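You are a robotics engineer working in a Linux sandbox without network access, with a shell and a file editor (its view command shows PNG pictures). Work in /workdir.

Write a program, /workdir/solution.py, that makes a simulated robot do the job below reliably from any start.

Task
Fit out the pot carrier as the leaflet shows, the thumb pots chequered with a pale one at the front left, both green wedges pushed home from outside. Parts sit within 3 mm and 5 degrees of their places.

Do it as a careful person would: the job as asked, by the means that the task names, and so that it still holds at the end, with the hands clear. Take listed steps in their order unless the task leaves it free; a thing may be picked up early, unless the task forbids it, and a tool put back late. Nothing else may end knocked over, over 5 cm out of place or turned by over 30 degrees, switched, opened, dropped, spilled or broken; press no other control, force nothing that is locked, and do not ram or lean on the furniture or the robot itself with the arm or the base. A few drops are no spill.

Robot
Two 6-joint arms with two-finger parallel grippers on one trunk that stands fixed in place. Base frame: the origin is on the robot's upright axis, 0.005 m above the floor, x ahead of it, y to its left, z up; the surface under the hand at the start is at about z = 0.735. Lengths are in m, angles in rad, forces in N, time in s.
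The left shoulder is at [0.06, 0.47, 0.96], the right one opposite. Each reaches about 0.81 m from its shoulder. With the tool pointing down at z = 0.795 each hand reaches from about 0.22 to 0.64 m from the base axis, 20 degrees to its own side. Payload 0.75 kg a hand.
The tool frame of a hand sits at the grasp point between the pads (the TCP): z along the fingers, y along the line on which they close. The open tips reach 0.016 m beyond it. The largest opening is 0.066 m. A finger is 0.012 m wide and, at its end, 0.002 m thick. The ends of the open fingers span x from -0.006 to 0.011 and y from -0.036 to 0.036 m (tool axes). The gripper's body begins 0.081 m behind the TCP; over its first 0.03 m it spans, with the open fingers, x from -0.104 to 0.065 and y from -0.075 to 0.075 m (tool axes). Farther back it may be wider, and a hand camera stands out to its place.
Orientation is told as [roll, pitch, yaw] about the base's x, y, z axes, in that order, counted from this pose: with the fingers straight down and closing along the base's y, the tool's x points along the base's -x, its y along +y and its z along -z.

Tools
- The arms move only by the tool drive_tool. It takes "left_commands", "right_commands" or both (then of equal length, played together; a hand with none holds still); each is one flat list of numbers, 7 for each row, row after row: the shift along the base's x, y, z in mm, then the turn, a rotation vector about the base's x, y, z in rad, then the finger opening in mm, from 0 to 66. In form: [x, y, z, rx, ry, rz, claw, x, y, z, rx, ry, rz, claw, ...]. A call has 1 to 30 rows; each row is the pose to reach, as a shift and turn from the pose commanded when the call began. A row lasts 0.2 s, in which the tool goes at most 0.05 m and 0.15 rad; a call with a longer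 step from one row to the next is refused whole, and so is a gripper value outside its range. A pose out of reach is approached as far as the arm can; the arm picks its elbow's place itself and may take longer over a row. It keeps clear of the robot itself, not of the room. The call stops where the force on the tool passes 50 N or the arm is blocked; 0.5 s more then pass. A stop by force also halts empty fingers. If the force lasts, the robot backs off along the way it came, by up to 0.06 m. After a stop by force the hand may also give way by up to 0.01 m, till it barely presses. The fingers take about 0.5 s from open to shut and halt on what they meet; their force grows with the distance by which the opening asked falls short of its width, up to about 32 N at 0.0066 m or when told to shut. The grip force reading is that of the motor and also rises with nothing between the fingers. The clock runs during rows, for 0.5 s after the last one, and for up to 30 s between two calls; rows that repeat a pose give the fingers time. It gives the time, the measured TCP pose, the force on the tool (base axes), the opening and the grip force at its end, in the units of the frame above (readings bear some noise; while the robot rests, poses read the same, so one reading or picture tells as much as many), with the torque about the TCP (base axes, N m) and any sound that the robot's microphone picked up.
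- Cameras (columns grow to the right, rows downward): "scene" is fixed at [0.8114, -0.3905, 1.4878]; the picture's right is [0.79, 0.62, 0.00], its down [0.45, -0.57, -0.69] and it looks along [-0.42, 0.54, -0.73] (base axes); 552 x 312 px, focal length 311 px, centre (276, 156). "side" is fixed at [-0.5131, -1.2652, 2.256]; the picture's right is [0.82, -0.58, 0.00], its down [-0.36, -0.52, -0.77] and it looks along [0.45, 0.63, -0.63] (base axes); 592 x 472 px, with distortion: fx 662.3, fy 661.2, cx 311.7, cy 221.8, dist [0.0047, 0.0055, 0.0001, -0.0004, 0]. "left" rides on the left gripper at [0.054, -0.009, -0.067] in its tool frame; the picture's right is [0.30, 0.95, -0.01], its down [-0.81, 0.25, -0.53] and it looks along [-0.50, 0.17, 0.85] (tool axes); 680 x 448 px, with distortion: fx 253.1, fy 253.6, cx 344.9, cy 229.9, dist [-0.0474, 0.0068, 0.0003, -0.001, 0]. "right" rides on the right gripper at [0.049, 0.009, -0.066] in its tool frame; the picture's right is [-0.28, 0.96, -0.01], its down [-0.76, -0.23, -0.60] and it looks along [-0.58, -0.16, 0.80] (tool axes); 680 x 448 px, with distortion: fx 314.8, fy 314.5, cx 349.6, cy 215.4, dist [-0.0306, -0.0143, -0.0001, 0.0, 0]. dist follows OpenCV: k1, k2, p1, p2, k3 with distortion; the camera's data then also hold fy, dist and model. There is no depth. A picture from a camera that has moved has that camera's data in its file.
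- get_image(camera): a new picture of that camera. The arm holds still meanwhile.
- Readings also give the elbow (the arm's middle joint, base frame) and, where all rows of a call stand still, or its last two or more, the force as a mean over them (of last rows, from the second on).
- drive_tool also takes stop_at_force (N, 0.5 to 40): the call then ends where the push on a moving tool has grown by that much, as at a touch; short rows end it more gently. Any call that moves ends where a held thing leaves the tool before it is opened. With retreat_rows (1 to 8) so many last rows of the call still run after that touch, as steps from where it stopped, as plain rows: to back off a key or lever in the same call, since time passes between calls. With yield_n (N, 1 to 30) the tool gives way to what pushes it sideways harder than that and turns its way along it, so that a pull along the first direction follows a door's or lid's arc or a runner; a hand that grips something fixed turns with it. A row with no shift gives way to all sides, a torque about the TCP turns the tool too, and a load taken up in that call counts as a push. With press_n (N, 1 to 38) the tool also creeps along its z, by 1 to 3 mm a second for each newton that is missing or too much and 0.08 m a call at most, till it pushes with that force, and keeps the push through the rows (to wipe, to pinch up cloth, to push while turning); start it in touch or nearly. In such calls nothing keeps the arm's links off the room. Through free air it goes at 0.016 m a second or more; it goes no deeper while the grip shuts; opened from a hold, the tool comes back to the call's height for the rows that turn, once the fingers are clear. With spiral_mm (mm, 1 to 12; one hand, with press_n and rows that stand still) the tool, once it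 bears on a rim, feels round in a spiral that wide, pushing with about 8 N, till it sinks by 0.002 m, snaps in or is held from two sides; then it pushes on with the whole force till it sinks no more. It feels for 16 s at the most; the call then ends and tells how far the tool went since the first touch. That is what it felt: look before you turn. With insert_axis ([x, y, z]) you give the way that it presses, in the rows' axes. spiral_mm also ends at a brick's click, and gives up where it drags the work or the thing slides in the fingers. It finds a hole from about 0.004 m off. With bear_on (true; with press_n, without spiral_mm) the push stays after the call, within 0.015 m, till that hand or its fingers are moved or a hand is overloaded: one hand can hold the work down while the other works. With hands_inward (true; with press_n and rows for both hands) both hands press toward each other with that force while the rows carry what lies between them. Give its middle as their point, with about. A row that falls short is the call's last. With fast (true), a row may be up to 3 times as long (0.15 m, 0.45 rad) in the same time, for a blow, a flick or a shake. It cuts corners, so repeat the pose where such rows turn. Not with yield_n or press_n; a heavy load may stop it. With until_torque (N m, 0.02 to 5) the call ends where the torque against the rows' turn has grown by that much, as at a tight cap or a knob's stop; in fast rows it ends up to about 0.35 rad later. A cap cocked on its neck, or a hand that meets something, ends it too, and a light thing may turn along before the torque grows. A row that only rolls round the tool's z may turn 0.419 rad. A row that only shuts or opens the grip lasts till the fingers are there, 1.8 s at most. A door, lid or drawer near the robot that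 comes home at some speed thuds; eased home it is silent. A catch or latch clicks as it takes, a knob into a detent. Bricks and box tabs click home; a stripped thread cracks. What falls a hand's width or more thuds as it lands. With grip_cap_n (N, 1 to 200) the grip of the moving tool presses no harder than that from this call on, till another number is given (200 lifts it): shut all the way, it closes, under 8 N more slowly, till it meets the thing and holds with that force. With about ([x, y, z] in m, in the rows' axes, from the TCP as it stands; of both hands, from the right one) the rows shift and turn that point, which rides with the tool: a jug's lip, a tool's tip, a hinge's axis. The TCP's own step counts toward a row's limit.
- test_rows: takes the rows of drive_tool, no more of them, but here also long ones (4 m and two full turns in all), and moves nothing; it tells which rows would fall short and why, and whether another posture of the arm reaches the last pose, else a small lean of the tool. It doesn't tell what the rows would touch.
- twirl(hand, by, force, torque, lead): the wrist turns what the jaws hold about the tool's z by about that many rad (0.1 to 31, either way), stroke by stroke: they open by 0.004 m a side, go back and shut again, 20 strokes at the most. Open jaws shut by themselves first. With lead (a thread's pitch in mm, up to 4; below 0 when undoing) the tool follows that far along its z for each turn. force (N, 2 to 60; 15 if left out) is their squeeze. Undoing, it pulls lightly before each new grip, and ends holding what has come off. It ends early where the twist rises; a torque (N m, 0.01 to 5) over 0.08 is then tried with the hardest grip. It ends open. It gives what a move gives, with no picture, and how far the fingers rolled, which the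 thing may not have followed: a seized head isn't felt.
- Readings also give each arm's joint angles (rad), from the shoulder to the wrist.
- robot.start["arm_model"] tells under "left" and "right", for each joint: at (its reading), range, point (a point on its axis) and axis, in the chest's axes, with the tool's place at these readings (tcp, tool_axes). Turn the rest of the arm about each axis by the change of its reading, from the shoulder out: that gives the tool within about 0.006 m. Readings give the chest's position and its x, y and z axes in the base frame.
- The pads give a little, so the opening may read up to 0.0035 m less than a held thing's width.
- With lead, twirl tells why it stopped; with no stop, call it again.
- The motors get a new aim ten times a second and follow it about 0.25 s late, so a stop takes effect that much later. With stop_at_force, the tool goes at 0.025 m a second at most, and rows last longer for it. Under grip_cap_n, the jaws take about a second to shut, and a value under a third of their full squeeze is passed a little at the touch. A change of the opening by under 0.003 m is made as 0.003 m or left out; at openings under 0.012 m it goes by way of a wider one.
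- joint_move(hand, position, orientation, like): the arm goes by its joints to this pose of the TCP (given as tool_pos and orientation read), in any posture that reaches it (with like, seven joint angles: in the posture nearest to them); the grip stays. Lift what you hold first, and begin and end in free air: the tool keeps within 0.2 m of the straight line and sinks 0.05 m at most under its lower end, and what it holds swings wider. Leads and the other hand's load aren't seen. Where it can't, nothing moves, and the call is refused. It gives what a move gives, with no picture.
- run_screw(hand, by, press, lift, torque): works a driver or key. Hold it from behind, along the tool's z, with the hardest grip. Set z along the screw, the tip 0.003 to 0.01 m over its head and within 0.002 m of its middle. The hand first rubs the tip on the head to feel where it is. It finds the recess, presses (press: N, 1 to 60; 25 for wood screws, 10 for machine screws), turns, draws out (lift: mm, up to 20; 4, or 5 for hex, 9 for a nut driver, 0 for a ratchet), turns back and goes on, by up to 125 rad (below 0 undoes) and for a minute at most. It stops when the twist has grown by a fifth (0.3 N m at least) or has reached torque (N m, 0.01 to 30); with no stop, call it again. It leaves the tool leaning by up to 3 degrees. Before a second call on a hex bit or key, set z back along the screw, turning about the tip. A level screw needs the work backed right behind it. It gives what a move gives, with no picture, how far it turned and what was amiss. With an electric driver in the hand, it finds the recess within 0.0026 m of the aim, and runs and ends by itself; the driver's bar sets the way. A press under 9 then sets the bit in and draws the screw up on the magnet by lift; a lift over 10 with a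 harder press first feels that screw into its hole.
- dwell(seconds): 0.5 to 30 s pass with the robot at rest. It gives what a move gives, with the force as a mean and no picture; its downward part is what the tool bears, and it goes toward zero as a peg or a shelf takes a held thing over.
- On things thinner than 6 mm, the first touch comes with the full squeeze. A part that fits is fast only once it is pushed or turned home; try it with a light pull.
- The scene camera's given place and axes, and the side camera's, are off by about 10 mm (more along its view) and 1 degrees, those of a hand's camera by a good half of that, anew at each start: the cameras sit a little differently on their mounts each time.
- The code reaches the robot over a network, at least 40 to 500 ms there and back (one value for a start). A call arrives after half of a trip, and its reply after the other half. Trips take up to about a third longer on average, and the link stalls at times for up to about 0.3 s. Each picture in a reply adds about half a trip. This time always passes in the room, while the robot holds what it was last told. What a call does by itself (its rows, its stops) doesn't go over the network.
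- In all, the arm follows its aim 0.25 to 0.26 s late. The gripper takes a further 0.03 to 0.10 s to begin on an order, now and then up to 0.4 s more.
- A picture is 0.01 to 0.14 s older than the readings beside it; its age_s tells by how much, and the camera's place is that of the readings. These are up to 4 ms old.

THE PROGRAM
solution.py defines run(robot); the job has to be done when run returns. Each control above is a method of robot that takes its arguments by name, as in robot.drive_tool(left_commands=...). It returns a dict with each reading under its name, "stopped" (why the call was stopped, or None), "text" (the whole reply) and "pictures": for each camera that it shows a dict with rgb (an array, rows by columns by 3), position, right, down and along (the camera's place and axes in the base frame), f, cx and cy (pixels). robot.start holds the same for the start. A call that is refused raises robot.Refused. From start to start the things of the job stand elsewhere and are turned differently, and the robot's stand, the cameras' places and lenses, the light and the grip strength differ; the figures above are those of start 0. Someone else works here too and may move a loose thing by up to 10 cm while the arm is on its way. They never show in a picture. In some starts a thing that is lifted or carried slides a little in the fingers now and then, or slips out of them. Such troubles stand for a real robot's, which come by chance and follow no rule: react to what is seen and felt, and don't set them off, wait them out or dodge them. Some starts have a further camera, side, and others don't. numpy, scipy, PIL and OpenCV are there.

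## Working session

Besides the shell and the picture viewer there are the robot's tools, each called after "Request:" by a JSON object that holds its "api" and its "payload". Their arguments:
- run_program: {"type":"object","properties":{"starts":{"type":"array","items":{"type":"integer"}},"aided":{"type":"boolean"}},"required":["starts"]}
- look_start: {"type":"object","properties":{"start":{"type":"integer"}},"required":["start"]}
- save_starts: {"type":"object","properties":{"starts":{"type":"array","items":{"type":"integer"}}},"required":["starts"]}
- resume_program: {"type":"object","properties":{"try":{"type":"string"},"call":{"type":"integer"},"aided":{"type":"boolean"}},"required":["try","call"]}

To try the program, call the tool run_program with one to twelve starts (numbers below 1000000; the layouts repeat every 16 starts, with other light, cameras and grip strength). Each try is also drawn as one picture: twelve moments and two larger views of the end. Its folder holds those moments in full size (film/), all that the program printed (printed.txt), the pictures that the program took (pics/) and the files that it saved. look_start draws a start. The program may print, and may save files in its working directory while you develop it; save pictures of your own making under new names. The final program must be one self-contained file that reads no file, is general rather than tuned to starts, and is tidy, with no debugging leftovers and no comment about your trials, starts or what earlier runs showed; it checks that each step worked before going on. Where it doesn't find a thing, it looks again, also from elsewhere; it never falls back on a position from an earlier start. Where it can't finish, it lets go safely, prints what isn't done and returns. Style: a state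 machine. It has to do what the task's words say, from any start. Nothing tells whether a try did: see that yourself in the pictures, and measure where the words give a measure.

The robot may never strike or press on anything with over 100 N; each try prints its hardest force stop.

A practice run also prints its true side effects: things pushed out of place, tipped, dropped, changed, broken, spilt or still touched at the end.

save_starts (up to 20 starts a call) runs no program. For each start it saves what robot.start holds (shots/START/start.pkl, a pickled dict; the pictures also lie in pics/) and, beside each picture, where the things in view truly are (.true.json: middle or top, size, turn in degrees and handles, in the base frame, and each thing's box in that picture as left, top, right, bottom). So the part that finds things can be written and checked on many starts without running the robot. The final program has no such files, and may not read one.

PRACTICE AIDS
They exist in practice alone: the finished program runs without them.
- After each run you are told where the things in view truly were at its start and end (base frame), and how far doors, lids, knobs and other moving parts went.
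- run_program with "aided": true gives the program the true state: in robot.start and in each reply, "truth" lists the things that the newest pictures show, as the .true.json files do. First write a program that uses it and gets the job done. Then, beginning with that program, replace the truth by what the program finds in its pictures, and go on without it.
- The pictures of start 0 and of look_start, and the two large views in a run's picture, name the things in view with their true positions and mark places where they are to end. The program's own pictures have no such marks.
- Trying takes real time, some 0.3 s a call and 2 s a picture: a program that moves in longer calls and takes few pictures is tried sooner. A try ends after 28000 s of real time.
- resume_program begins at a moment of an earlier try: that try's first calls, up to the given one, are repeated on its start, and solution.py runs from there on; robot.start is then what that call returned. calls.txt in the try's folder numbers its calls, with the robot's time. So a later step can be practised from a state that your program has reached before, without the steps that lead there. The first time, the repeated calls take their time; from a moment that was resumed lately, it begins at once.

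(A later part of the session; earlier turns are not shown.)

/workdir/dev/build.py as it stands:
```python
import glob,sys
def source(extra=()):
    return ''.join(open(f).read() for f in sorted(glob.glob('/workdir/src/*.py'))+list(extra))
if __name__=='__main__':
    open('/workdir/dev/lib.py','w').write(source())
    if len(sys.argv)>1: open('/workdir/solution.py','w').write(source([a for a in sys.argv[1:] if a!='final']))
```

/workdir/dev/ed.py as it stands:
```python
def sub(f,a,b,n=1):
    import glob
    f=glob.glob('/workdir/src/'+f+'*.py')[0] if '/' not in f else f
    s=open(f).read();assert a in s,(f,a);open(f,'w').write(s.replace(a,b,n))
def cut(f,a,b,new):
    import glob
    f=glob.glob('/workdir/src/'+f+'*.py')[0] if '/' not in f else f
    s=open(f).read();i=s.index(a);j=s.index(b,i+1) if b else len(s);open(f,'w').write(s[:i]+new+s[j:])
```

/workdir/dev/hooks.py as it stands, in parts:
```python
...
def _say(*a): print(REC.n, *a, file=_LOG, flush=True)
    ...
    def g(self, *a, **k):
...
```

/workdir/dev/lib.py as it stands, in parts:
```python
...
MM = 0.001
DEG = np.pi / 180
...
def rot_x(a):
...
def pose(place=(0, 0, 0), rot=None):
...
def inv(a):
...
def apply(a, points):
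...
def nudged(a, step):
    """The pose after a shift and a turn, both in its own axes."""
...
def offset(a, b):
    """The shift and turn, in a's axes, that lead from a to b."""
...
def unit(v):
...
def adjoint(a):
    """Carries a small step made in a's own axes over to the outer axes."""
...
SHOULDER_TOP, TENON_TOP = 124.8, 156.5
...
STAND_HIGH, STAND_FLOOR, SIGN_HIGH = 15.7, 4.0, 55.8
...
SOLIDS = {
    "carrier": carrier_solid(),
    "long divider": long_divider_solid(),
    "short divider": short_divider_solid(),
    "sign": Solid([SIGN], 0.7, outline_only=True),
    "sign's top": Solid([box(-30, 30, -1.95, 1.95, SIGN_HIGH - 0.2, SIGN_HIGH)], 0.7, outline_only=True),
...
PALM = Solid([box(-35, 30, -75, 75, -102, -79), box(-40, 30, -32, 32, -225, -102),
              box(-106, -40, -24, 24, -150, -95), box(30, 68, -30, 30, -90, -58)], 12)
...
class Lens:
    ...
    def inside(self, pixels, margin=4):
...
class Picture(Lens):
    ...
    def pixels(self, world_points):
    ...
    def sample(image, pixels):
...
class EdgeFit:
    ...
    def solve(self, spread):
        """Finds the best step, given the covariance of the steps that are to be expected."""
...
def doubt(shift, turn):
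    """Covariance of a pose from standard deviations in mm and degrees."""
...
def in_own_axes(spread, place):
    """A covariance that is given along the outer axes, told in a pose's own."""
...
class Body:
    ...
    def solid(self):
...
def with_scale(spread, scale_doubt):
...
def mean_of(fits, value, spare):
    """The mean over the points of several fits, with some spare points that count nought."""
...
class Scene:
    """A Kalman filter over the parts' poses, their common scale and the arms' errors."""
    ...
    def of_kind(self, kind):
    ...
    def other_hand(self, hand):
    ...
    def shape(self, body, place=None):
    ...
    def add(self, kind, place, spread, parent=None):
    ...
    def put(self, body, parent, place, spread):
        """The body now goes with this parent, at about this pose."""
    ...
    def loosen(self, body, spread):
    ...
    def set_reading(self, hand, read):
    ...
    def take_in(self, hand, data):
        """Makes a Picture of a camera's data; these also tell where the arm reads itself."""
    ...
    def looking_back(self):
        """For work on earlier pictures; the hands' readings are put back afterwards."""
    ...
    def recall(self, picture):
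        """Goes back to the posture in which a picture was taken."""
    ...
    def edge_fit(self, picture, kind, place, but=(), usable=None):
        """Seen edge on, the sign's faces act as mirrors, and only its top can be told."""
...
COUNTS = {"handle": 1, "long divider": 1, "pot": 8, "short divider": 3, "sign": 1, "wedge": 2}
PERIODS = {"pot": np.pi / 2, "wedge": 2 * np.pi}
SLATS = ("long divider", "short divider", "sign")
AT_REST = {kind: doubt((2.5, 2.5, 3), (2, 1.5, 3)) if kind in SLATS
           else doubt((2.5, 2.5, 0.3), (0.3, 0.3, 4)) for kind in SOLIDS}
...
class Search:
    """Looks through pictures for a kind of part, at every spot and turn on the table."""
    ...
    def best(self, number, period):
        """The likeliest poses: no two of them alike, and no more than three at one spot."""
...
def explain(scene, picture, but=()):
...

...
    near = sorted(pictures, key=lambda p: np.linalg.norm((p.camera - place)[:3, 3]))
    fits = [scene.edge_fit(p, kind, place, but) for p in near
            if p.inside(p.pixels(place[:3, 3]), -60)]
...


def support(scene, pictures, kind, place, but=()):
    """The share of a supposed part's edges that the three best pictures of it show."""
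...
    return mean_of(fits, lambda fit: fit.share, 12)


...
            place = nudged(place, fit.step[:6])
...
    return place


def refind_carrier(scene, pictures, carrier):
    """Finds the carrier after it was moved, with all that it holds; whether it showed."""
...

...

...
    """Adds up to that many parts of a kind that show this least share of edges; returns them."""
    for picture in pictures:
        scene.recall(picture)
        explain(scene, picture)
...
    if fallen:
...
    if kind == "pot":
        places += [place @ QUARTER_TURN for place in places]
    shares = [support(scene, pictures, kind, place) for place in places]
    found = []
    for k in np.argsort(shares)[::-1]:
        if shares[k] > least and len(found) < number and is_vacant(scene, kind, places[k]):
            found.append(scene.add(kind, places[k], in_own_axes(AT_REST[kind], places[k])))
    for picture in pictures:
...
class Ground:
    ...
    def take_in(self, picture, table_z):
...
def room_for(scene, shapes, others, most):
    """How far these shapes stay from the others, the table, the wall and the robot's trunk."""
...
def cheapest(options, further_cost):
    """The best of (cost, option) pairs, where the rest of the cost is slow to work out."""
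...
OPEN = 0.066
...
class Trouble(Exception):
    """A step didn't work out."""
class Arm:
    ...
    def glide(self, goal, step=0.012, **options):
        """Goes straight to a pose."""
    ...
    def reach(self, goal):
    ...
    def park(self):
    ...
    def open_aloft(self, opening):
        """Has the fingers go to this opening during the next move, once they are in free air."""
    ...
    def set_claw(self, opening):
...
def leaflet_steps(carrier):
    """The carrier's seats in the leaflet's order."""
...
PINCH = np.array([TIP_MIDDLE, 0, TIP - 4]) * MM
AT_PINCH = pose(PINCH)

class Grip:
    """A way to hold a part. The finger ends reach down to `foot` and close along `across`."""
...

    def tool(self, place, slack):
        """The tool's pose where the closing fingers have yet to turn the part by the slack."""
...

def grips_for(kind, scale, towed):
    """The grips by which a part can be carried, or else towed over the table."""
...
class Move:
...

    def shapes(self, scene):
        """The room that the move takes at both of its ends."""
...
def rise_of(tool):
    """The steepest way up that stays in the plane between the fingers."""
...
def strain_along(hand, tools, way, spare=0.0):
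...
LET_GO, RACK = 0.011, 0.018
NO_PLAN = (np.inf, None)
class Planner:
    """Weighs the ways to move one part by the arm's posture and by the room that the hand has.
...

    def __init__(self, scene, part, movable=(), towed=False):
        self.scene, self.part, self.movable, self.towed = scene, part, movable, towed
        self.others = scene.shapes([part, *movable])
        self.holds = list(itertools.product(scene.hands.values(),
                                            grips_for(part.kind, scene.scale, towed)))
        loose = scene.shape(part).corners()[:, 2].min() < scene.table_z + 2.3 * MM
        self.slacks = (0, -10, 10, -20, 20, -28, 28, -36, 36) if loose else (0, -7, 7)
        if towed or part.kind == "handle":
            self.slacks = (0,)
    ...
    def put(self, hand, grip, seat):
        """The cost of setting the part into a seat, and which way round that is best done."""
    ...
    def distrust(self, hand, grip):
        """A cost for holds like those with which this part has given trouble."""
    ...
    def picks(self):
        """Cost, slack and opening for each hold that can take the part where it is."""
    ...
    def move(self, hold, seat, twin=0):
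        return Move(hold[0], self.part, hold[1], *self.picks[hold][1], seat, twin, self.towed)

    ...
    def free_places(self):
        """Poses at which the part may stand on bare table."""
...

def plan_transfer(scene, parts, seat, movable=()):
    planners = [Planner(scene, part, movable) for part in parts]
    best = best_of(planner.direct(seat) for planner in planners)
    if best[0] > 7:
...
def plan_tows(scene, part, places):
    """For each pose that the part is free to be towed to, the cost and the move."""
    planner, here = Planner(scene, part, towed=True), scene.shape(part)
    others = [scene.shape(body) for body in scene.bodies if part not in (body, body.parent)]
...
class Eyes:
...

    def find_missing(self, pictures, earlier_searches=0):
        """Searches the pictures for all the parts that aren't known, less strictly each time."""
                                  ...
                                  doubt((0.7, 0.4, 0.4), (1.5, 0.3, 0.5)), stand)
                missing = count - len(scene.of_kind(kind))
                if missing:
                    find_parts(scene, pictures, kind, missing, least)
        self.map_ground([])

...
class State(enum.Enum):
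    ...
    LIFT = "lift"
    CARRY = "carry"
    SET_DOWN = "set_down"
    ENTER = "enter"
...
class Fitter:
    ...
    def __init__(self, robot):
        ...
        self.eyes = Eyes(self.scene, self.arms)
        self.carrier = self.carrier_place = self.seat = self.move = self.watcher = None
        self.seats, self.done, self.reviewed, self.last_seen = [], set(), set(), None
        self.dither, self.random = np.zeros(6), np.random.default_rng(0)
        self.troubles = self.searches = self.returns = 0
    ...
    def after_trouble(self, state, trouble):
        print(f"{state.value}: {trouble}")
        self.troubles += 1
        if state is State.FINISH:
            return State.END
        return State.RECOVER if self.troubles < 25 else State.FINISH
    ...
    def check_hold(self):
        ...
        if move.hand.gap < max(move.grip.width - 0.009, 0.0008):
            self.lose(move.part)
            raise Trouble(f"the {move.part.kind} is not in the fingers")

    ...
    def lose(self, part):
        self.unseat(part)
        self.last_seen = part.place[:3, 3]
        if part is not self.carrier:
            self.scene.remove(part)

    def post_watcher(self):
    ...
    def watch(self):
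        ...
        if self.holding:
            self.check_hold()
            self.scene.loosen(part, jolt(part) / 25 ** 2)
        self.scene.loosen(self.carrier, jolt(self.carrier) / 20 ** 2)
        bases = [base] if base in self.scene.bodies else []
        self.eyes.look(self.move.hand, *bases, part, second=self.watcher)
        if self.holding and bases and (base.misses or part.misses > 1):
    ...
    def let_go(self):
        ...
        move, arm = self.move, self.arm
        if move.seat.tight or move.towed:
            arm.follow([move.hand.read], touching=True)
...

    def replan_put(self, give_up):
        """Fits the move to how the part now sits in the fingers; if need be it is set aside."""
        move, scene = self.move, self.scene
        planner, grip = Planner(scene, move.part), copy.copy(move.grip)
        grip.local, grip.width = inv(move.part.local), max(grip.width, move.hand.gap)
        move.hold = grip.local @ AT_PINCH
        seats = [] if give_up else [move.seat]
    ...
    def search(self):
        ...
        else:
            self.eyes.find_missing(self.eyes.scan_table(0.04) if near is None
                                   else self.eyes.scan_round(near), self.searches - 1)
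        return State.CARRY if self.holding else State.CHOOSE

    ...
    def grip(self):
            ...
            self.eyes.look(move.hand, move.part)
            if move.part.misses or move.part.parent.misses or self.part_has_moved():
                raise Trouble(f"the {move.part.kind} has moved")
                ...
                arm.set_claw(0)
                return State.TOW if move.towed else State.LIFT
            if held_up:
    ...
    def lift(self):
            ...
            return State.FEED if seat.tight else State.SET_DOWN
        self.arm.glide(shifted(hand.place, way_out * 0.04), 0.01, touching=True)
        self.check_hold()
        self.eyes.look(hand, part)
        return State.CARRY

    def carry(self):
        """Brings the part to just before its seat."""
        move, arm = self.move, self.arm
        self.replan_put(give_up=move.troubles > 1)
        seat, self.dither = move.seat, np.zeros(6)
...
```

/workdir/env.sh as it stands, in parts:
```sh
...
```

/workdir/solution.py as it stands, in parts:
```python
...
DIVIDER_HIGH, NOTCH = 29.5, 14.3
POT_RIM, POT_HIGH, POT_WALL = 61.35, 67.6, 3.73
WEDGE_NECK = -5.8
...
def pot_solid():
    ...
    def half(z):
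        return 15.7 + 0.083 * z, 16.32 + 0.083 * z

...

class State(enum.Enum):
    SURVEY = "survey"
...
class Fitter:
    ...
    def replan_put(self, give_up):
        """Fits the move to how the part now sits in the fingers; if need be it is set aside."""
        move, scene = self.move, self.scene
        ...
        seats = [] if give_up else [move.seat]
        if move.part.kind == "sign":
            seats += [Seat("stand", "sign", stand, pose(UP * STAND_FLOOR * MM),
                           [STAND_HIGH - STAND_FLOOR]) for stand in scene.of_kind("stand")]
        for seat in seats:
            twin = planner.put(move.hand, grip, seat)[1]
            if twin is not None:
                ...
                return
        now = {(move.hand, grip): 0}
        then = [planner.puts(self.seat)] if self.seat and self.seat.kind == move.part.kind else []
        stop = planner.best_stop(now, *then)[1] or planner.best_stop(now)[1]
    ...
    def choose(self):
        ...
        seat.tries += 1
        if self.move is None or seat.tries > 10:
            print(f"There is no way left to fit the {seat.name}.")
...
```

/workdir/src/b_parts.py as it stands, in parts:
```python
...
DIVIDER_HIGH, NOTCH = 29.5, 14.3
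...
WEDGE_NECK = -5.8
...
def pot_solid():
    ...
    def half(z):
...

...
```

```bash
cd /workdir && . env.sh && python3 - <<'E'
import sys; sys.path.insert(0,'dev')
from ed import *
cut('e_se','def support(','def refind_carrier','''def fullest_views(scene, pictures, kind, place, but=()):
    """Unsolved fits to the three pictures that would show the most of a supposed part."""
    near = sorted(pictures, key=lambda p: np.linalg.norm((p.camera - place)[:3, 3]))
    fits = [scene.edge_fit(p, kind, place, but) for p in near
            if p.inside(p.pixels(place[:3, 3]), -60)]
    return sorted(fits, key=lambda fit: -fit.count)[:3]


def support(scene, pictures, kind, place, but=()):
    """The share of a supposed part's edges that the three best pictures of it show."""
    spread = with_scale(in_own_axes(doubt((2, 2, 1.5), (0.7, 0.7, 2)), place), 0.003)
    fits = [fit.solve(spread) for fit in fullest_views(scene, pictures, kind, place, but)]
    return mean_of(fits, lambda fit: fit.share, 12)


def fitted_askew(scene, pictures, kind, place):
    """The pose near this one that the pictures show, for a part that may lie on something."""
    to_middle = adjoint(pose(SOLIDS[kind].middle))
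    spread = to_middle @ in_own_axes(doubt((4, 4, 4), (6, 6, 5)), place) @ to_middle.T
    for picture in [fit.picture for fit in fullest_views(scene, pictures, kind, place)]:
        fit = scene.edge_fit(picture, kind, place).solve(with_scale(spread, 0.002))
        if fit.share > 0.6:
            place = nudged(place, fit.step[:6])
            spread = doubt(1, 0.3) + 4 * np.linalg.inv(fit.information + fit.stiffness)[:6, :6]
    return place


''')
cut('e_se','def find_parts','    if kind == "pot":\n        places +=','''def find_parts(scene, pictures, kind, number, least, fallen=False):
    """Adds up to that many parts of a kind that show this least share of edges; returns them."""
    for picture in pictures:
        scene.recall(picture)
        explain(scene, picture)
    places = Search(scene, pictures, kind, np.eye(3), 2.4).best(14 + 3 * number, PERIODS.get(kind, np.pi))
    if fallen:
        on_its_side = rot_x(np.pi / 2 - POT_TAPER * (kind == "pot"))
        places += Search(scene, pictures, kind, on_its_side, 3).best(14, 2 * np.pi)
        places = [fitted_askew(scene, pictures, kind, place) for place in places]
''')
sub('b_','POT_RIM, POT_HIGH, POT_WALL = 61.35, 67.6, 3.73','POT_RIM, POT_HIGH, POT_WALL, POT_TAPER = 61.35, 67.6, 3.73, 0.083')
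sub('b_','return 15.7 + 0.083 * z, 16.32 + 0.083 * z','return 15.7 + POT_TAPER * z, 16.32 + POT_TAPER * z')
E
python3 dev/build.py; cat > dev/t_fall.py <<'E'
# t_fall.py run start scene_n upto kind: search the pictures after a dumped scene for a fallen part
from t_plan import *
import rp,lib
def scene_at(run,s,n,upto):
    L=rp.load(run,s);d=pickle.load(open(L[0]['dir']+f'/scene{int(n):04d}.pkl','rb'))
    sc=Scene(rp.full(L[0]));sc.scale=d['scale'];sc.table.local=d['table'];g=sc.ground;g.height=d['ground']['height'].astype(float);g.wall=d['ground']['wall'];g.seen_past=d['ground']['seen_past']
    sc.spread*=1e-3
    for k,T,par,sh,seat in d['bodies']:
        if par in('left','right'): continue
        b=sc.add(k,T,doubt(.5,.3),sc.of_kind(par)[0] if sc.of_kind(par) else None);b.shades=sh;b.seat=seat
    for nm,h in d['hands'].items(): H=sc.hands[nm];H.errors=h['errors'];H.gap=h['gap'];H.camera.local=h['mount'];H.table_hue=h['hue'];sc.set_reading(H,h['read'])
    P=[]
    for e in L:
        if int(n)<e['n']<=int(upto):
            if e['call']=='drive_tool':
                for nm,h in sc.hands.items(): sc.set_reading(h,read_pose(e,nm));h.gap=e[nm+'_finger_gap']
            else: c=e['kw']['camera'];P.append(sc.take_in(sc.hands[c],rp.full(e)['pictures'][c]))
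    return sc,P,d
if __name__=='__main__':
    sc,P,d=scene_at(*sys.argv[1:5]);kind=sys.argv[5];s0=lib.support;S=[]
    def sup(sc,P,k,pl,but=()):
        r=s0(sc,P,k,pl,but);S.append((r,pl));return r
    lib.support=sup;t=time.time()
    with sc.looking_back(): F=find_parts(sc,P,kind,1,.72,True)
    show=lambda T:(apply(T,SOLIDS[kind].middle*sc.scale).round(3),'tilt %.0f'%(np.arccos(T[2,2])/DEG),T[2,:2].round(2))
    for r,T in sorted(S,key=lambda x:-x[0])[:8]: print('%.2f'%r,*show(T))
    print('%.0fs'%(time.time()-t),[(show(b.place),b.shades) for b in F])
    seat=[t for t in leaflet_steps(sc.of_kind('carrier')[0]) if t.name not in d['done']][0]
    for k in range(3*bool(F)):
        t=time.time();c,m=plan_move(sc,F,seat);print(seat.name,round(c,1),'%.1fs'%(time.time()-t))
        if not m: break
        T=m.seat.places(sc.scale)[m.twin];print(' ',m.part.kind,m.hand.name,m.seat.name,m.towed,(m.grip.point/MM).round(),m.grip.local[:3,2].round(2),m.slack,(offset(m.part.place,T)*1000).round())
        if m.seat is seat: break
        m.part.local=inv(m.part.parent.place)@T
E
cd dev; python3 t_fall.py 19 51 317 325 pot; python3 t_fall.py 19 51 325 346 pot
```

```text
0.74 [0.276 0.033 0.763] tilt 96 [0.   0.99]
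0.70 [0.276 0.033 0.763] tilt 96 [ 0.99 -0.  ]
0.64 [0.7   0.127 0.764] tilt 15 [0.03 0.25]
0.63 [0.685 0.128 0.775] tilt 7 [0.11 0.03]
0.63 [0.7   0.127 0.764] tilt 15 [ 0.25 -0.03]
0.61 [0.693 0.1   0.767] tilt 15 [0.06 0.25]
0.60 [0.708 0.146 0.781] tilt 17 [-0.29 -0.07]
0.60 [0.693 0.1   0.767] tilt 15 [ 0.25 -0.06]
5s [((array([0.276, 0.032, 0.763]), 'tilt 96', array([0.01, 0.99])), [np.float64(0.6826863413831239), np.float64(0.7495998854388239), np.float64(0.6928474584392565)])]
pale pot 1 at the front inf 7.1s
0.78 [0.276 0.032 0.762] tilt 96 [0.01 0.99]
0.73 [0.276 0.032 0.762] tilt 96 [ 0.99 -0.01]
0.56 [0.702 0.155 0.777] tilt 2 [-0.01  0.04]
0.53 [0.702 0.155 0.777] tilt 2 [0.04 0.01]
0.53 [0.693 0.075 0.767] tilt 6 [-0.1   0.03]
0.53 [0.679 0.11  0.756] tilt 83 [0.46 0.88]
0.51 [0.679 0.11  0.756] tilt 83 [ 0.88 -0.46]
0.51 [0.27  0.041 0.75 ] tilt 95 [0.95 0.3 ]
8s [((array([0.276, 0.032, 0.762]), 'tilt 97', array([0.01, 0.99])), [np.float64(0.6989903360316833), np.float64(0.5953191748195974), np.float64(0.20168326084109744), np.float64(0.6245507856480688), np.float64(0.5937887093888861)])]
pale pot 1 at the front inf 6.5s
```

```bash
cd /workdir && . env.sh && sed -n '/^class Picture/,/^class EdgeFit/p' src/c_vision.py | grep -n -A14 "def paleness\|def sample" | head -50; cd dev && cat > t_face.py <<'E'
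# rectified faces of the sign
from ov import *
ims=[]
for run,st in ((19,48),(19,50),(19,52),(19,53),(18,40),(18,42)):
    L=rp.load(run,st);S=snaps(L);o=[]
    for n,s in S.items():
        for k,T,seen in s['bodies']:
            if k=='sign' and seen:
                v=(s['camera']-T)[:3,3];o.append((abs(unit(v)@T[:3,1])/np.linalg.norm(v)*(1+(T[2,3]>s['table_z']+.03)),n,T))
    for _,n,T in sorted(o,key=lambda x:-x[0])[:2]:
        e=[e for e in L if e['n']==n][0];p=Picture(rp.full(e)['pictures'][e['kw']['camera']]);p.camera=S[n]['camera']
        z,x=np.mgrid[60:-4:-.4,-34:34:.4];px=p.pixels(apply(T,np.stack([x,0*x,z],-1).reshape(-1,3)*MM*S[n]['scale'])).reshape(*x.shape,2).astype(np.float32)
        ims.append(cv2.remap(p.colour.astype(np.uint8),px,None,1))
grid(ims,6)
E
python3 t_face.py
```

```text
40:    def sample(image, pixels):
41-        grid = np.asarray(pixels, np.float32)
42-        flat = grid.ndim == 2
43-        out = cv2.remap(image, grid[None] if flat else grid, None, cv2.INTER_LINEAR,
44-                        borderMode=cv2.BORDER_REPLICATE)
45-        return out[0] if flat else out
46-
47:    def paleness(self, world_points):
48-        """Grows with the brightness of these points against the table, and falls with redness."""
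49-        pixels, level = self.pixels(world_points), self.level
50-        rows, columns = np.indices(level.shape)[:, ::4, ::4]
51-        apart = np.hypot(columns - pixels[:, 0].mean(), rows - pixels[:, 1].mean())
52-        near = self.table[::4, ::4] / (1 + (apart / 100) ** 4) + 1e-9
53-        bright = np.percentile(self.sample(level, pixels), 85) + 1
54-        return (np.log(bright / np.average(level[::4, ::4], weights=near))
55-                - 2 * (np.median(self.sample(self.red, pixels)) - self.table_hue[2]))
56-
57-    def edge_maps(self, blur):
58-        if 0 not in self._edge_maps:
59-            self._edge_maps[0] = oriented_edges(cv2.GaussianBlur(self.colour, (0, 0), 0.92))
60-        if blur not in self._edge_maps:
61-            kernel = np.ones((2 * int(blur * 0.6) + 1,) * 2, np.uint8)
```

View /workdir/v/a.png

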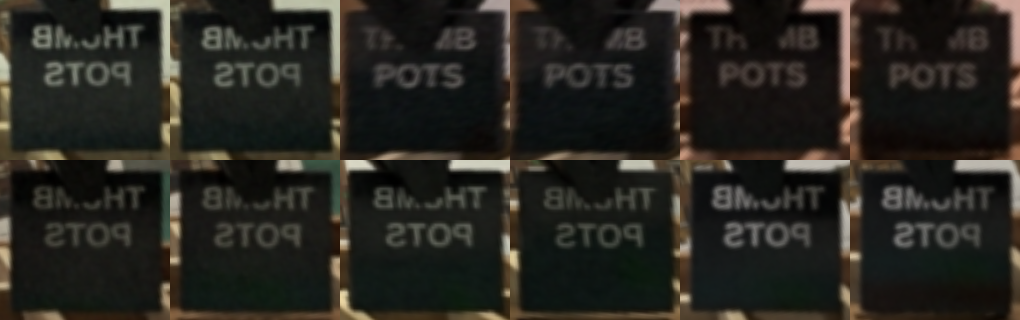

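```bash
cd /workdir && . env.sh && cp -r src dev/src_before_handover && python3 - <<'E'
import sys; sys.path.insert(0,'dev')
from ed import *
# ---- search
sub('e_se','''AT_REST = {''','''TOPPLED = {"pot": (np.pi / 2 - POT_TAPER, np.pi), **{kind: (np.pi / 2,) for kind in SLATS}}
AT_REST = {''')
sub('e_se','''def refind_carrier(''','''def lettering_up(scene, pictures, place):
    """A fallen sign's pose, turned so that the blank part of its face is its foot."""
    middle = pose(SOLIDS["sign"].middle * scene.scale)
    turned = [place @ middle @ pose(rot=rot_y(k * np.pi / 2)) @ inv(middle) for k in range(4)]
    foot = np.stack(np.mgrid[-22:23, :1, 6:20], -1).reshape(-1, 3) * MM * scene.scale
    views = [fit.picture for fit in fullest_views(scene, pictures, "sign", place)]
    return min(turned, key=lambda place: sum(
        np.std(p.sample(p.level, p.pixels(apply(place, foot)))) for p in views))


def fallen_places(scene, pictures, kind):
    """The likeliest poses of a part that was dropped or knocked over."""
    places = [place for angle in (0, *TOPPLED.get(kind, ()))
              for place in Search(scene, pictures, kind, rot_x(angle), 3).best(12, 2 * np.pi)]
    places = [fitted_askew(scene, pictures, kind, place) for place in places]
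    if kind == "sign":
        places = [fitted_askew(scene, pictures, kind, lettering_up(scene, pictures, place))
                  for place in places]
    return places


def refind_carrier(''')
cut('e_se','    places = Search(scene, pictures, kind, np.eye(3), 2.4)','    if kind == "pot":\n        places +=','''    if fallen:
        places = fallen_places(scene, pictures, kind)
    else:
        search = Search(scene, pictures, kind, np.eye(3), 2.4)
        places = search.best(14 + 3 * number, PERIODS.get(kind, np.pi))
''')
sub('e_se','''    found = []
    for k in np.argsort(shares)''','''    found, spread = [], doubt(2, 2.5) if fallen else AT_REST[kind]
    for k in np.argsort(shares)''')
sub('e_se','in_own_axes(AT_REST[kind], places[k])','in_own_axes(spread, places[k])')
# ---- eyes
sub('h_','''    def find_missing(self, pictures, earlier_searches=0):''','''    def find_missing(self, pictures, earlier_searches=0, lost_kinds=()):''')
sub('h_','''                missing = count - len(scene.of_kind(kind))
                if missing:
                    find_parts(scene, pictures, kind, missing, least)
''','''                for fallen in (False, True)[:1 + (kind in lost_kinds)]:
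                    if missing := count - len(scene.of_kind(kind)):
                        find_parts(scene, pictures, kind, missing, least, fallen)
''')
# ---- plans
cut('g_','class Grip:','    def tool(self, place, slack)','''class Purpose(enum.Enum):
    CARRY = enum.auto()
    TOW = enum.auto()
    HAND_OVER = enum.auto()


class Grip:
    """A way to hold a part. The finger ends reach down to `foot` and close along `across`."""

    def __init__(self, foot, across, up, tilt, width, cost):
        self.width, self.cost = width, cost + (tilt / (50 * DEG)) ** 2
        self.point = foot + up * (4 * np.cos(tilt) + 5.3 * abs(np.sin(tilt))) * MM
        along = rot_exp(across * tilt) @ -up
        rot = np.array([np.cross(across, along), across, along]).T
        self.local = pose(self.point - rot @ PINCH, rot)

''')
cut('g_','def grips_for(','    def shapes(self, scene):','''def carrying_sites(kind):
    """Where a part can be held: foot, closing line, width and cost."""
    return {
        "long divider": [((x, 0, 15), Y_AXIS, 7.8, (x / 45) ** 2)
                         for x in (-80, -42, -20, 20, 42, 80)],
        "short divider": [((x, 0, z), Y_AXIS, 7.8, (x / 45) ** 2 + (z - 15) / 2)
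                          for x in (-42, -26, 0, 26, 42) for z in (15, 21.5)],
        "sign": [((x, 0, SIGN_HIGH - 12.5), Y_AXIS, 3.9, (x / 20) ** 2) for x in (-14, 0, 14)],
        "pot": [((0, 0, POT_RIM - depth), across, width - depth / 6, (20 - depth) / 6)
                for across, width in ((X_AXIS, 43), (Y_AXIS, 44)) for depth in (12, 20)],
        "handle": [((x, 0, 2.5), Y_AXIS, 33.8, (x / 22) ** 2) for x in (-40, -18, 0, 18, 40)],
        "wedge": [((-16, 0, 2.8), Y_AXIS, 19.6, 0)],
    }[kind]


def towing_sites(kind):
    if kind == "handle":
        return [((x, 0, 2.5), Y_AXIS, 33.8, 0) for x in (-157, -115, 115, 157)]
    return [((x, 0, TENON_TOP - 13), *how) for x in (-134.4, 134.4)
            for how in ((Y_AXIS, 20, 0), (X_AXIS, 10, 3))]


def fallen_sites(kind, up):
    if kind == "pot":
        return [(UP * 17 - up * 3, across, 35, 0) for across in (X_AXIS, Y_AXIS) if not across @ up]
    _, half_thick, high = SOLIDS[kind].high / MM
    spots = {"sign": (12, 22), "short divider": (22, 36, 50), "long divider": (20, 42, 84)}[kind]
    return [((x * side, 0, high / 2) - up * 0.5 * half_thick, UP, high, (x / 45) ** 2)
            for x in spots for side in (1, -1)]


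def has_fallen(part):
    return part.kind in TOPPLED and part.place[2, 2] < np.cos(45 * DEG)


def grips_for(part, scale, purpose):
    kind, up = part.kind, UP
    if purpose is Purpose.HAND_OVER:
        up = max((X_AXIS, -X_AXIS, Y_AXIS, -Y_AXIS, -UP) if kind == "pot" else (Y_AXIS, -Y_AXIS),
                 key=lambda side: side @ part.place[2, :3])
        sites = fallen_sites(kind, up)
    else:
        sites = towing_sites(kind) if purpose is Purpose.TOW else carrying_sites(kind)
    grips = [Grip(np.array(foot) * MM * scale, across * flip, up, tilt * DEG, width * MM * scale, cost)
             for foot, across, width, cost in sites
             for flip in (1, -1) for tilt in (-55, 55, *range(-60, 61, 10))]
    for grip in grips if kind == "wedge" else ():
        lean_over_tenon = max(0, 0.1 - grip.local[0, 2])
        grip.cost += (lean_over_tenon / 0.4) ** 2
    underside = min(part.solid.corners @ up)
    return [grip for grip in grips if min(apply(grip.local, PALM.corners) @ up) > underside + 0.009]


class Move:
    """One hand takes a part with a grip and sets it into a seat, tows it there or hands it on."""

    def __init__(self, hand, part, grip, slack, opening, seat, twin, purpose):
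        self.hand, self.part, self.grip, self.slack = hand, part, grip, slack
        self.opening, self.seat, self.twin, self.purpose = opening, seat, twin, purpose
        self.start, self.hold, self.troubles = part.place, grip.local @ AT_PINCH, 0

''')
sub('g_','movable=(), towed=False):\n        self.scene, self.part, self.movable, self.towed = scene, part, movable, towed','movable=(), purpose=Purpose.CARRY):\n        self.scene, self.part, self.movable, self.purpose = scene, part, movable, purpose')
sub('g_','grips_for(part.kind, scene.scale, towed)','grips_for(part, scene.scale, purpose)')
sub('g_','if towed or part.kind == "handle":','if purpose is not Purpose.CARRY or part.kind == "handle":')
sub('g_','seat, twin, self.towed)','seat, twin, self.purpose)')
sub('g_','Planner(scene, part, towed=True)','Planner(scene, part, purpose=Purpose.TOW)')
cut('g_','def plan_transfer(','    best = best_of(planner.direct','''class Meeting:
    """Weighs the poses in mid-air at which one hand can take a fallen part over from the other."""

    def __init__(self, scene, part, seat):
        self.scene, self.part, self.planner = scene, part, Planner(scene, part)
        self.takes = {hold: min(cost, 8 + hold[1].cost) + self.planner.distrust(*hold)
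                      for hold, cost in self.planner.puts(seat).items()}
        random = np.random.default_rng(len(part.failed_holds))
        turns = Rotation.from_quat(random.normal(size=(40000, 4))).as_matrix()
        self.places = np.array([
            pose(random.uniform((0.3, -0.2, 0.17), (0.55, 0.2, 0.35)) + UP * scene.table_z, turn)
            for turn in turns[turns[:, 2, 2] > 0.5]])

    @staticmethod
    def opening(grip):
        return min(OPEN, grip.width + 0.02)

    def best(self, giver, grip):
        """For the giver's grip: the cost, and the part's pose with the taker's grip."""
        scene, taker = self.scene, self.scene.other_hand(giver)
        strains = giver.chain.strain(self.places @ grip.local)
        places, strains, options = self.places[strains < 6], strains[strains < 6], []
        for (hand, taking), cost in self.takes.items():
            if hand is taker:
                costs = cost + strains + strain_along(taker, places @ taking.local, UP * 0.03)
                options += [(costs[k], (places[k], taking)) for k in np.argsort(costs)[:3]]

        def crowding(option):
            place, taking = option
            tool, load = place @ taking.local, [scene.shape(self.part, place)]
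            gives = giver.chain.shapes(place @ grip.local, grip.width + LET_GO)
            takes = [shape for height in (0, 0.03) for shape in taker.chain.shapes(
                shifted(tool, rise_of(tool) * height), self.opening(taking))]
            apart = min(clearance(gives, takes, 0.015), clearance(load, takes[2:4], 0.015),
                        room_for(scene, gives + takes + load, self.planner.others, 0.045) / 3)
            return ((0.015 - apart) / 0.005) ** 2 if apart > 0.004 else np.inf

        return cheapest(options, crowding)


def plan_handover(scene, part, seat, movable):
    """The cost of picking a fallen part up and handing it over, and the move that picks it up."""
    planner, meeting = Planner(scene, part, movable, Purpose.HAND_OVER), Meeting(scene, part, seat)
    options = sorted(planner.picks, key=lambda hold: planner.picks[hold][0])[:16]
    cost, hold = cheapest([(planner.picks[hold][0], hold) for hold in options],
                          lambda hold: meeting.best(*hold)[0] / 2)
    return (cost, planner.move(hold, seat)) if hold else NO_PLAN


def plan_transfer(scene, parts, seat, movable=()):
    planners = [Planner(scene, part, movable) for part in parts if not has_fallen(part)]
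    if not planners:
        return plan_handover(scene, parts[0], seat, movable)
''')
# ---- job
sub('i_','    CARRY = "carry"\n','    HAND_OVER = "hand_over"\n    CARRY = "carry"\n')
sub('i_','''self.seat = self.move = self.watcher = None
        self.seats, self.done, self.reviewed, self.last_seen = [], set(), set(), None
''','''self.seat = self.move = self.giving = self.watcher = None
        self.seats, self.done, self.reviewed = [], set(), set()
        self.last_seen, self.lost_kinds = None, set()
''')
sub('i_','''        self.troubles += 1
        if state is State.FINISH:''','''        self.troubles += 1
        self.move, self.giving = self.giving or self.move, None
        if state is State.FINISH:''')
sub('i_','''            self.lose(move.part)
            raise Trouble(f"the {move.part.kind} is not in the fingers")''','''            if not self.giving:
                self.lose(move.part)
            raise Trouble(f"the {move.part.kind} is not in the fingers")''')
sub('i_','''        self.last_seen = part.place[:3, 3]
''','''        self.last_seen = part.place[:3, 3]
        self.lost_kinds.add(part.kind)
        self.reviewed.clear()
''')
sub('i_','if move.seat.tight or move.towed:','if move.seat.tight or move.purpose is Purpose.TOW:')
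sub('i_','return State.TOW if move.towed else State.LIFT','return State.TOW if move.purpose is Purpose.TOW else State.LIFT')
sub('i_','''    def replan_put(self, give_up):''','''    def grip_as_it_is(self):
        grip = copy.copy(self.move.grip)
        grip.local, grip.width = inv(self.move.part.local), max(grip.width, self.move.hand.gap)
        return grip

    def replan_put(self, give_up):''')
sub('i_','''        planner, grip = Planner(scene, move.part), copy.copy(move.grip)
        grip.local, grip.width = inv(move.part.local), max(grip.width, move.hand.gap)
''','''        planner, grip = Planner(scene, move.part), self.grip_as_it_is()
''')
sub('i_','''            self.eyes.find_missing(self.eyes.scan_table(0.04) if near is None
                                   else self.eyes.scan_round(near), self.searches - 1)
''','''            pictures = self.eyes.scan_table(0.04) if near is None else self.eyes.scan_round(near)
            for body in list(self.scene.bodies):
                if body.kind in COUNTS and body.parent is self.scene.table and body.misses > 2:
                    self.lose(body)
            self.eyes.find_missing(pictures, self.searches - 1, self.lost_kinds)
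''')
sub('i_','''        self.unseat(part)
        scene.put(part, hand, squared, np.outer(unsquared, unsquared))
        scene.loosen(part, jolt(part) / 6 + about_pinch(part, doubt(0.12, 0.25)))
        self.check_hold()
''','''        self.check_hold()
        self.unseat(part)
        scene.put(part, hand, squared, np.outer(unsquared, unsquared))
        scene.loosen(part, jolt(part) / 6 + about_pinch(part, doubt(0.12, 0.25)))
''')
sub('i_','''        self.arm.glide(shifted(hand.place, way_out * 0.04), 0.01, touching=True)
        self.check_hold()
        self.eyes.look(hand, part)
        return State.CARRY

    def carry(self):
        """Brings the part to just before its seat."""
        move, arm = self.move, self.arm
''','''        if self.giving:
            giver, self.giving = self.arms[self.giving.hand], None
            giver.set_claw(min(OPEN, giver.hand.gap + LET_GO))
            giver.glide(giver.hand.place @ pose(-UP * 0.06))
            giver.park()
        else:
            self.arm.glide(shifted(hand.place, way_out * 0.04), 0.01, touching=True)
        self.check_hold()
        self.eyes.look(hand, part)
        return State.CARRY

    def hand_over(self):
        """Holds a fallen part out to the other hand, which can take it the right way up."""
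        move, part, taker = self.move, self.move.part, self.scene.other_hand(self.move.hand)
        meeting = Meeting(self.scene, part, self.seat).best(move.hand, self.grip_as_it_is())[1]
        if meeting is None:
            raise Trouble(f"the other hand can't take the {part.kind} over")
        place, grip = meeting
        self.arm.reach(place @ inv(part.local))
        self.check_hold()
        self.eyes.look(move.hand, part)
        self.giving = move
        self.move = Move(taker, part, grip, 0, Meeting.opening(grip), self.seat, 0, Purpose.CARRY)
        self.arm.open_aloft(self.move.opening)
        self.arm.reach(self.tool_at_part(0.03) @ pose(-UP * 0.04))
        self.eyes.look(taker, part, second=move.hand)
        self.arm.glide(self.tool_at_part(0.03))
        return State.GRIP

    def carry(self):
        """Brings the part to just before its seat."""
        move, arm = self.move, self.arm
        if move.purpose is Purpose.HAND_OVER:
            return State.HAND_OVER
''')
E
grep -n "^UP\|^MM\|UP =" src/a_geom.py; grep -n "towed" src/*.py dev/t_*.py dev/hooks.py
```

```text
21:MM = 0.001
24:UP = np.array([0.0, 0.0, 1.0])
src/g_plan.py:394:    """For each pose that the part is free to be towed to, the cost and the move."""
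dev/t_fall.py:32:        T=m.seat.places(sc.scale)[m.twin];print(' ',m.part.kind,m.hand.name,m.seat.name,m.towed,(m.grip.point/MM).round(),m.grip.local[:3,2].round(2),m.slack,(offset(m.part.place,T)*1000).round())
dev/t_one.py:13:    T=m.seat.places(sc.scale)[m.twin];print(' ',m.part.kind,m.hand.name,m.seat.name,m.towed,(m.grip.point/MM).round(),m.grip.local[:3,2].round(2),(offset(m.part.place,T)*1000).round())
```

```bash
cd /workdir && . env.sh && sed -i 's/m\.towed/m.purpose/' dev/t_fall.py dev/t_one.py && python3 - <<'E'
import sys; sys.path.insert(0,'dev')
from ed import *
sub('a_','UP = np.array([0.0, 0.0, 1.0])','X_AXIS, Y_AXIS, UP = np.eye(3)')
sub('i_','''            if move.part.misses or move.part.parent.misses or self.part_has_moved():''','''            if self.part_has_moved() or any(body.misses for body in self.scene.bodies
                                            if body in (move.part, move.part.parent)):''')
sub('g_','''        self.takes = {hold: min(cost, 8 + hold[1].cost) + self.planner.distrust(*hold)
''','''        self.takes = {hold: min(cost, 8 + hold[1].cost)
''')
s=open('dev/t_fall.py').read()
s=s[:s.index("    for k in range(3*bool(F))")]+'''    if F: plan(sc,F[0],seat)
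'''
s=s.replace("if __name__","""def plan(sc,b,seat):
    t=time.time();c,m=plan_move(sc,[b],seat);o='%s %.1f %.0fs'%(b.kind,c,time.time()-t)
    if m:
        o+=' %s %s %s at %s along %s'%(m.part is b,m.hand.name,m.purpose.name,(m.grip.point/MM).round(),(b.place@m.grip.local)[:3,2].round(1))
        if m.part is b:
            c,(T,g)=Meeting(sc,b,seat).best(m.hand,m.grip);o+=' meet %.1f %s tilt %.0f take %s %s'%(c,T[:3,3].round(2),np.arccos(T[2,2])/DEG,(g.point/MM).round(),g.local[:3,2].round(1))
    else: o+=' picks %d'%len(Planner(sc,b,(),Purpose.HAND_OVER).picks)
    print(o,flush=True)
if __name__""",1)
open('dev/t_fall.py','w').write(s)
E
python3 dev/build.py; cd dev; python3 t_fall.py 19 51 317 325 pot | tail -4; cat > t_fall2.py <<'E'
from t_fall import *
r=np.random.default_rng(1)
for s in (1,6):
  sc=scene_for(s);C=sc.of_kind('carrier')[0]
  for kind in ('pot','short divider','long divider','sign'):
    seat=[t for t in leaflet_steps(C) if t.kind==kind][0];b=sc.of_kind(kind)[0];old=b.parent,b.place
    pl=Planner(sc,b).free_places()[0];pl=pl[(pl[:,0,3]<.6)&(pl[:,0,3]>.27)&(pl[:,1,3]>-.2)]
    for k in range(2):
        T=pl[r.integers(len(pl))]@Search(sc,[],kind,rot_x(TOPPLED[kind][-k]),3).lying
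        sc.put(b,sc.table,T,doubt(1,1));print(T[:2,3].round(2),end=' ');plan(sc,b,seat)
    sc.put(b,*old,doubt(1,1))
E
python3 t_fall2.py
```

```text
0.64 [0.694 0.1   0.768] tilt 176 [-0.08 -0.  ]
0.63 [0.696 0.156 0.782] tilt 169 [0.  0.2]
6s [((array([0.276, 0.032, 0.763]), 'tilt 96', array([0.01, 0.99])), [np.float64(0.6877814217948423), np.float64(0.750387672122828), np.float64(0.6920383689719141)])]
pot 0.1 1s True right HAND_OVER at [ 0.  1. 17.] along [ 0.1  0.  -1. ] meet 0.2 [ 0.34 -0.01  0.96] tilt 34 take [ 0.  0. 47.] [ 0.3  0.  -0.9]
[ 0.41 -0.11] pot 1.6 1s True right HAND_OVER at [ 0.  1. 16.] along [ 0.1  0.  -1. ] meet 0.5 [0.31 0.01 1.04] tilt 19 take [ 0.  0. 45.] [-0.3  0.  -0.9]
[0.44 0.54] pot 4.1 1s True left HAND_OVER at [ 0.  0. 14.] along [ 0.1 -0.2 -1. ] meet 8.1 [0.4  0.11 1.  ] tilt 58 take [ 0.  0. 44.] [-0.2  0.  -1. ]
[0.47 0.55] short divider 4.6 6s True left HAND_OVER at [-21.   2.  14.] along [ 0. -0. -1.] meet 8.4 [0.41 0.06 0.94] tilt 56 take [25.  0. 19.] [-0.2  0.  -1. ]
[ 0.57 -0.13] short divider 14.9 7s False right CARRY at [ 0.  0. 43.] along [ 0.4  0.9 -0. ]
[ 0.31 -0.2 ] long divider 1.5 1s True right HAND_OVER at [-19.   3.  14.] along [-0.  -0.2 -1. ] meet 0.7 [ 0.36 -0.07  1.02] tilt 37 take [19.  0. 19.] [-0.2  0.  -1. ]
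[ 0.37 -0.17] long divider 1.0 1s True right HAND_OVER at [19.  2. 14.] along [-0.  0. -1.] meet 1.6 [0.38 0.02 0.99] tilt 52 take [-40.   0.  18.] [ 0.  0. -1.]
[0.52 0.53] sign 5.0 7s True left HAND_OVER at [21.  3. 27.] along [-0.  0. -1.] meet 8.9 [0.39 0.06 0.98] tilt 55 take [-13.   0.  47.] [ 0.5  0.  -0.9]
[0.59 0.6 ] sign 4.7 6s True left HAND_OVER at [21.  5. 27.] along [ 0.   0.3 -0.9] meet 8.5 [ 0.35 -0.1   0.92] tilt 44 take [-13.   0.  46.] [ 0.2  0.  -1. ]
[0.4  0.53] pot 4.2 4s True left HAND_OVER at [ 0.  1. 16.] along [ 0.  -0.1 -1. ] meet 8.0 [0.33 0.04 1.03] tilt 54 take [ 0.  0. 43.] [ 0.  0. -1.]
[0.42 0.48] pot 4.1 1s True left HAND_OVER at [ 0.  0. 14.] along [-0.1  0.1 -1. ] meet 8.2 [0.4  0.09 1.08] tilt 59 take [ 0.  0. 45.] [-0.3  0.  -0.9]
[ 0.57 -0.13] short divider 4.6 1s True right HAND_OVER at [21.  3. 14.] along [ 0.2  0.1 -1. ] meet 0.4 [0.4  0.   0.95] tilt 50 take [-25.   0.  19.] [ 0.2  0.  -1. ]
[0.45 0.04] short divider 4.7 7s True left HAND_OVER at [-21.   3.  14.] along [-0.  -0.2 -1. ] meet 8.4 [ 0.37 -0.06  0.93] tilt 33 take [25.  0. 19.] [-0.2  0.  -1. ]
[0.43 0.45] long divider 5.2 3s True left HAND_OVER at [-40.   2.  14.] along [-0.  0. -1.] meet 8.2 [ 0.33 -0.12  0.96] tilt 9 take [19.  0. 18.] [ 0.  0. -1.]
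[ 0.56 -0.11] long divider 6.7 1s True right HAND_OVER at [40.  4. 14.] along [ 0.3 -0.  -0.9] meet 1.4 [0.38 0.02 1.  ] tilt 52 take [-40.   0.  18.] [ 0.  0. -1.]
[0.36 0.58] sign 12.8 9s True left HAND_OVER at [-21.   4.  27.] along [ 0.1  0.1 -1. ] meet 8.7 [0.47 0.03 0.96] tilt 59 take [13.  0. 47.] [-0.3  0.  -0.9]
[0.45 0.54] sign 4.8 7s True left HAND_OVER at [21.  5. 27.] along [ 0.   0.3 -0.9] meet 8.5 [ 0.32 -0.1   0.98] tilt 3 take [-13.   0.  46.] [ 0.2  0.  -1. ]
```

```bash
cd /workdir && . env.sh && python3 - <<'E'
import sys; sys.path.insert(0,'dev')
from ed import *
sub('i_','''        """Fits the move to how the part now sits in the fingers; if need be it is set aside."""''','''        """Fits the move to how the part now sits in the fingers.

        If need be the part is set aside; the sign, which can't stand by itself, changes hands.
        """''')
sub('i_','''        now = {(move.hand, grip): 0}
''','''        if move.part.kind == "sign":
            move.purpose = Purpose.HAND_OVER
            return
        now = {(move.hand, grip): 0}
''')
sub('i_','''        if move.purpose is Purpose.HAND_OVER:
            return State.HAND_OVER
        self.replan_put(give_up=move.troubles > 1)
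''','''        if move.purpose is Purpose.CARRY:
            self.replan_put(give_up=move.troubles > 1)
        if move.purpose is Purpose.HAND_OVER:
            return State.HAND_OVER
''')
sub('i_','''        if meeting is None:
''','''        self.seat.tries += 1
        if meeting is None or self.seat.tries > MOST_TRIES:
''')
sub('i_','seat.tries > 10','seat.tries > MOST_TRIES')
sub('i_','class State(enum.Enum):','MOST_TRIES = 10\n\n\nclass State(enum.Enum):')
sub('i_','''        place, grip = meeting
''','''        place, grip = meeting
        self.eyes.make_room(move.hand)
''')
E
cat > dev/x_drop.py <<'E'

# ---- dev: drop each part once on its way
_steps = leaflet_steps
def leaflet_steps(c):
    s = _steps(c); return [s[k] for k in (0, 1, 4, 5, 6, 9, 13, 14)]
_carry = Fitter.carry
def _carry2(s):
    m = s.move
    if m.seat is not s.seat or hasattr(s.seat, 'dropped'): return _carry(s)
    s.seat.dropped = True
    rnd = np.random.default_rng(int(abs(m.hand.q[0]) * 1e6))
    way = s.arm._way_to(s.arm.above(s.tool_for(m.seat.entry + 0.018)))
    if not way: return _carry(s)
    s.arm.follow(way[:1 + int(len(way) * rnd.uniform(0, 0.5))])
    _say('NOTE drop', m.part.kind, m.part.place[:3, 3].round(3))
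    s.arm.set_claw(OPEN); s.arm.set_claw(0)
    raise Trouble('dropped')
Fitter.carry = _carry2
E
python3 dev/build.py && python3 dev/build.py dev/hooks.py dev/skip.py dev/x_drop.py dev/rec.py && python3 -c "import ast;ast.parse(open('solution.py').read())"; cat dev/build.py
```

```text
import glob,sys
def source(extra=()):
    return ''.join(open(f).read() for f in sorted(glob.glob('/workdir/src/*.py'))+list(extra))
if __name__=='__main__':
    open('/workdir/dev/lib.py','w').write(source())
    if len(sys.argv)>1: open('/workdir/solution.py','w').write(source([a for a in sys.argv[1:] if a!='final']))
```

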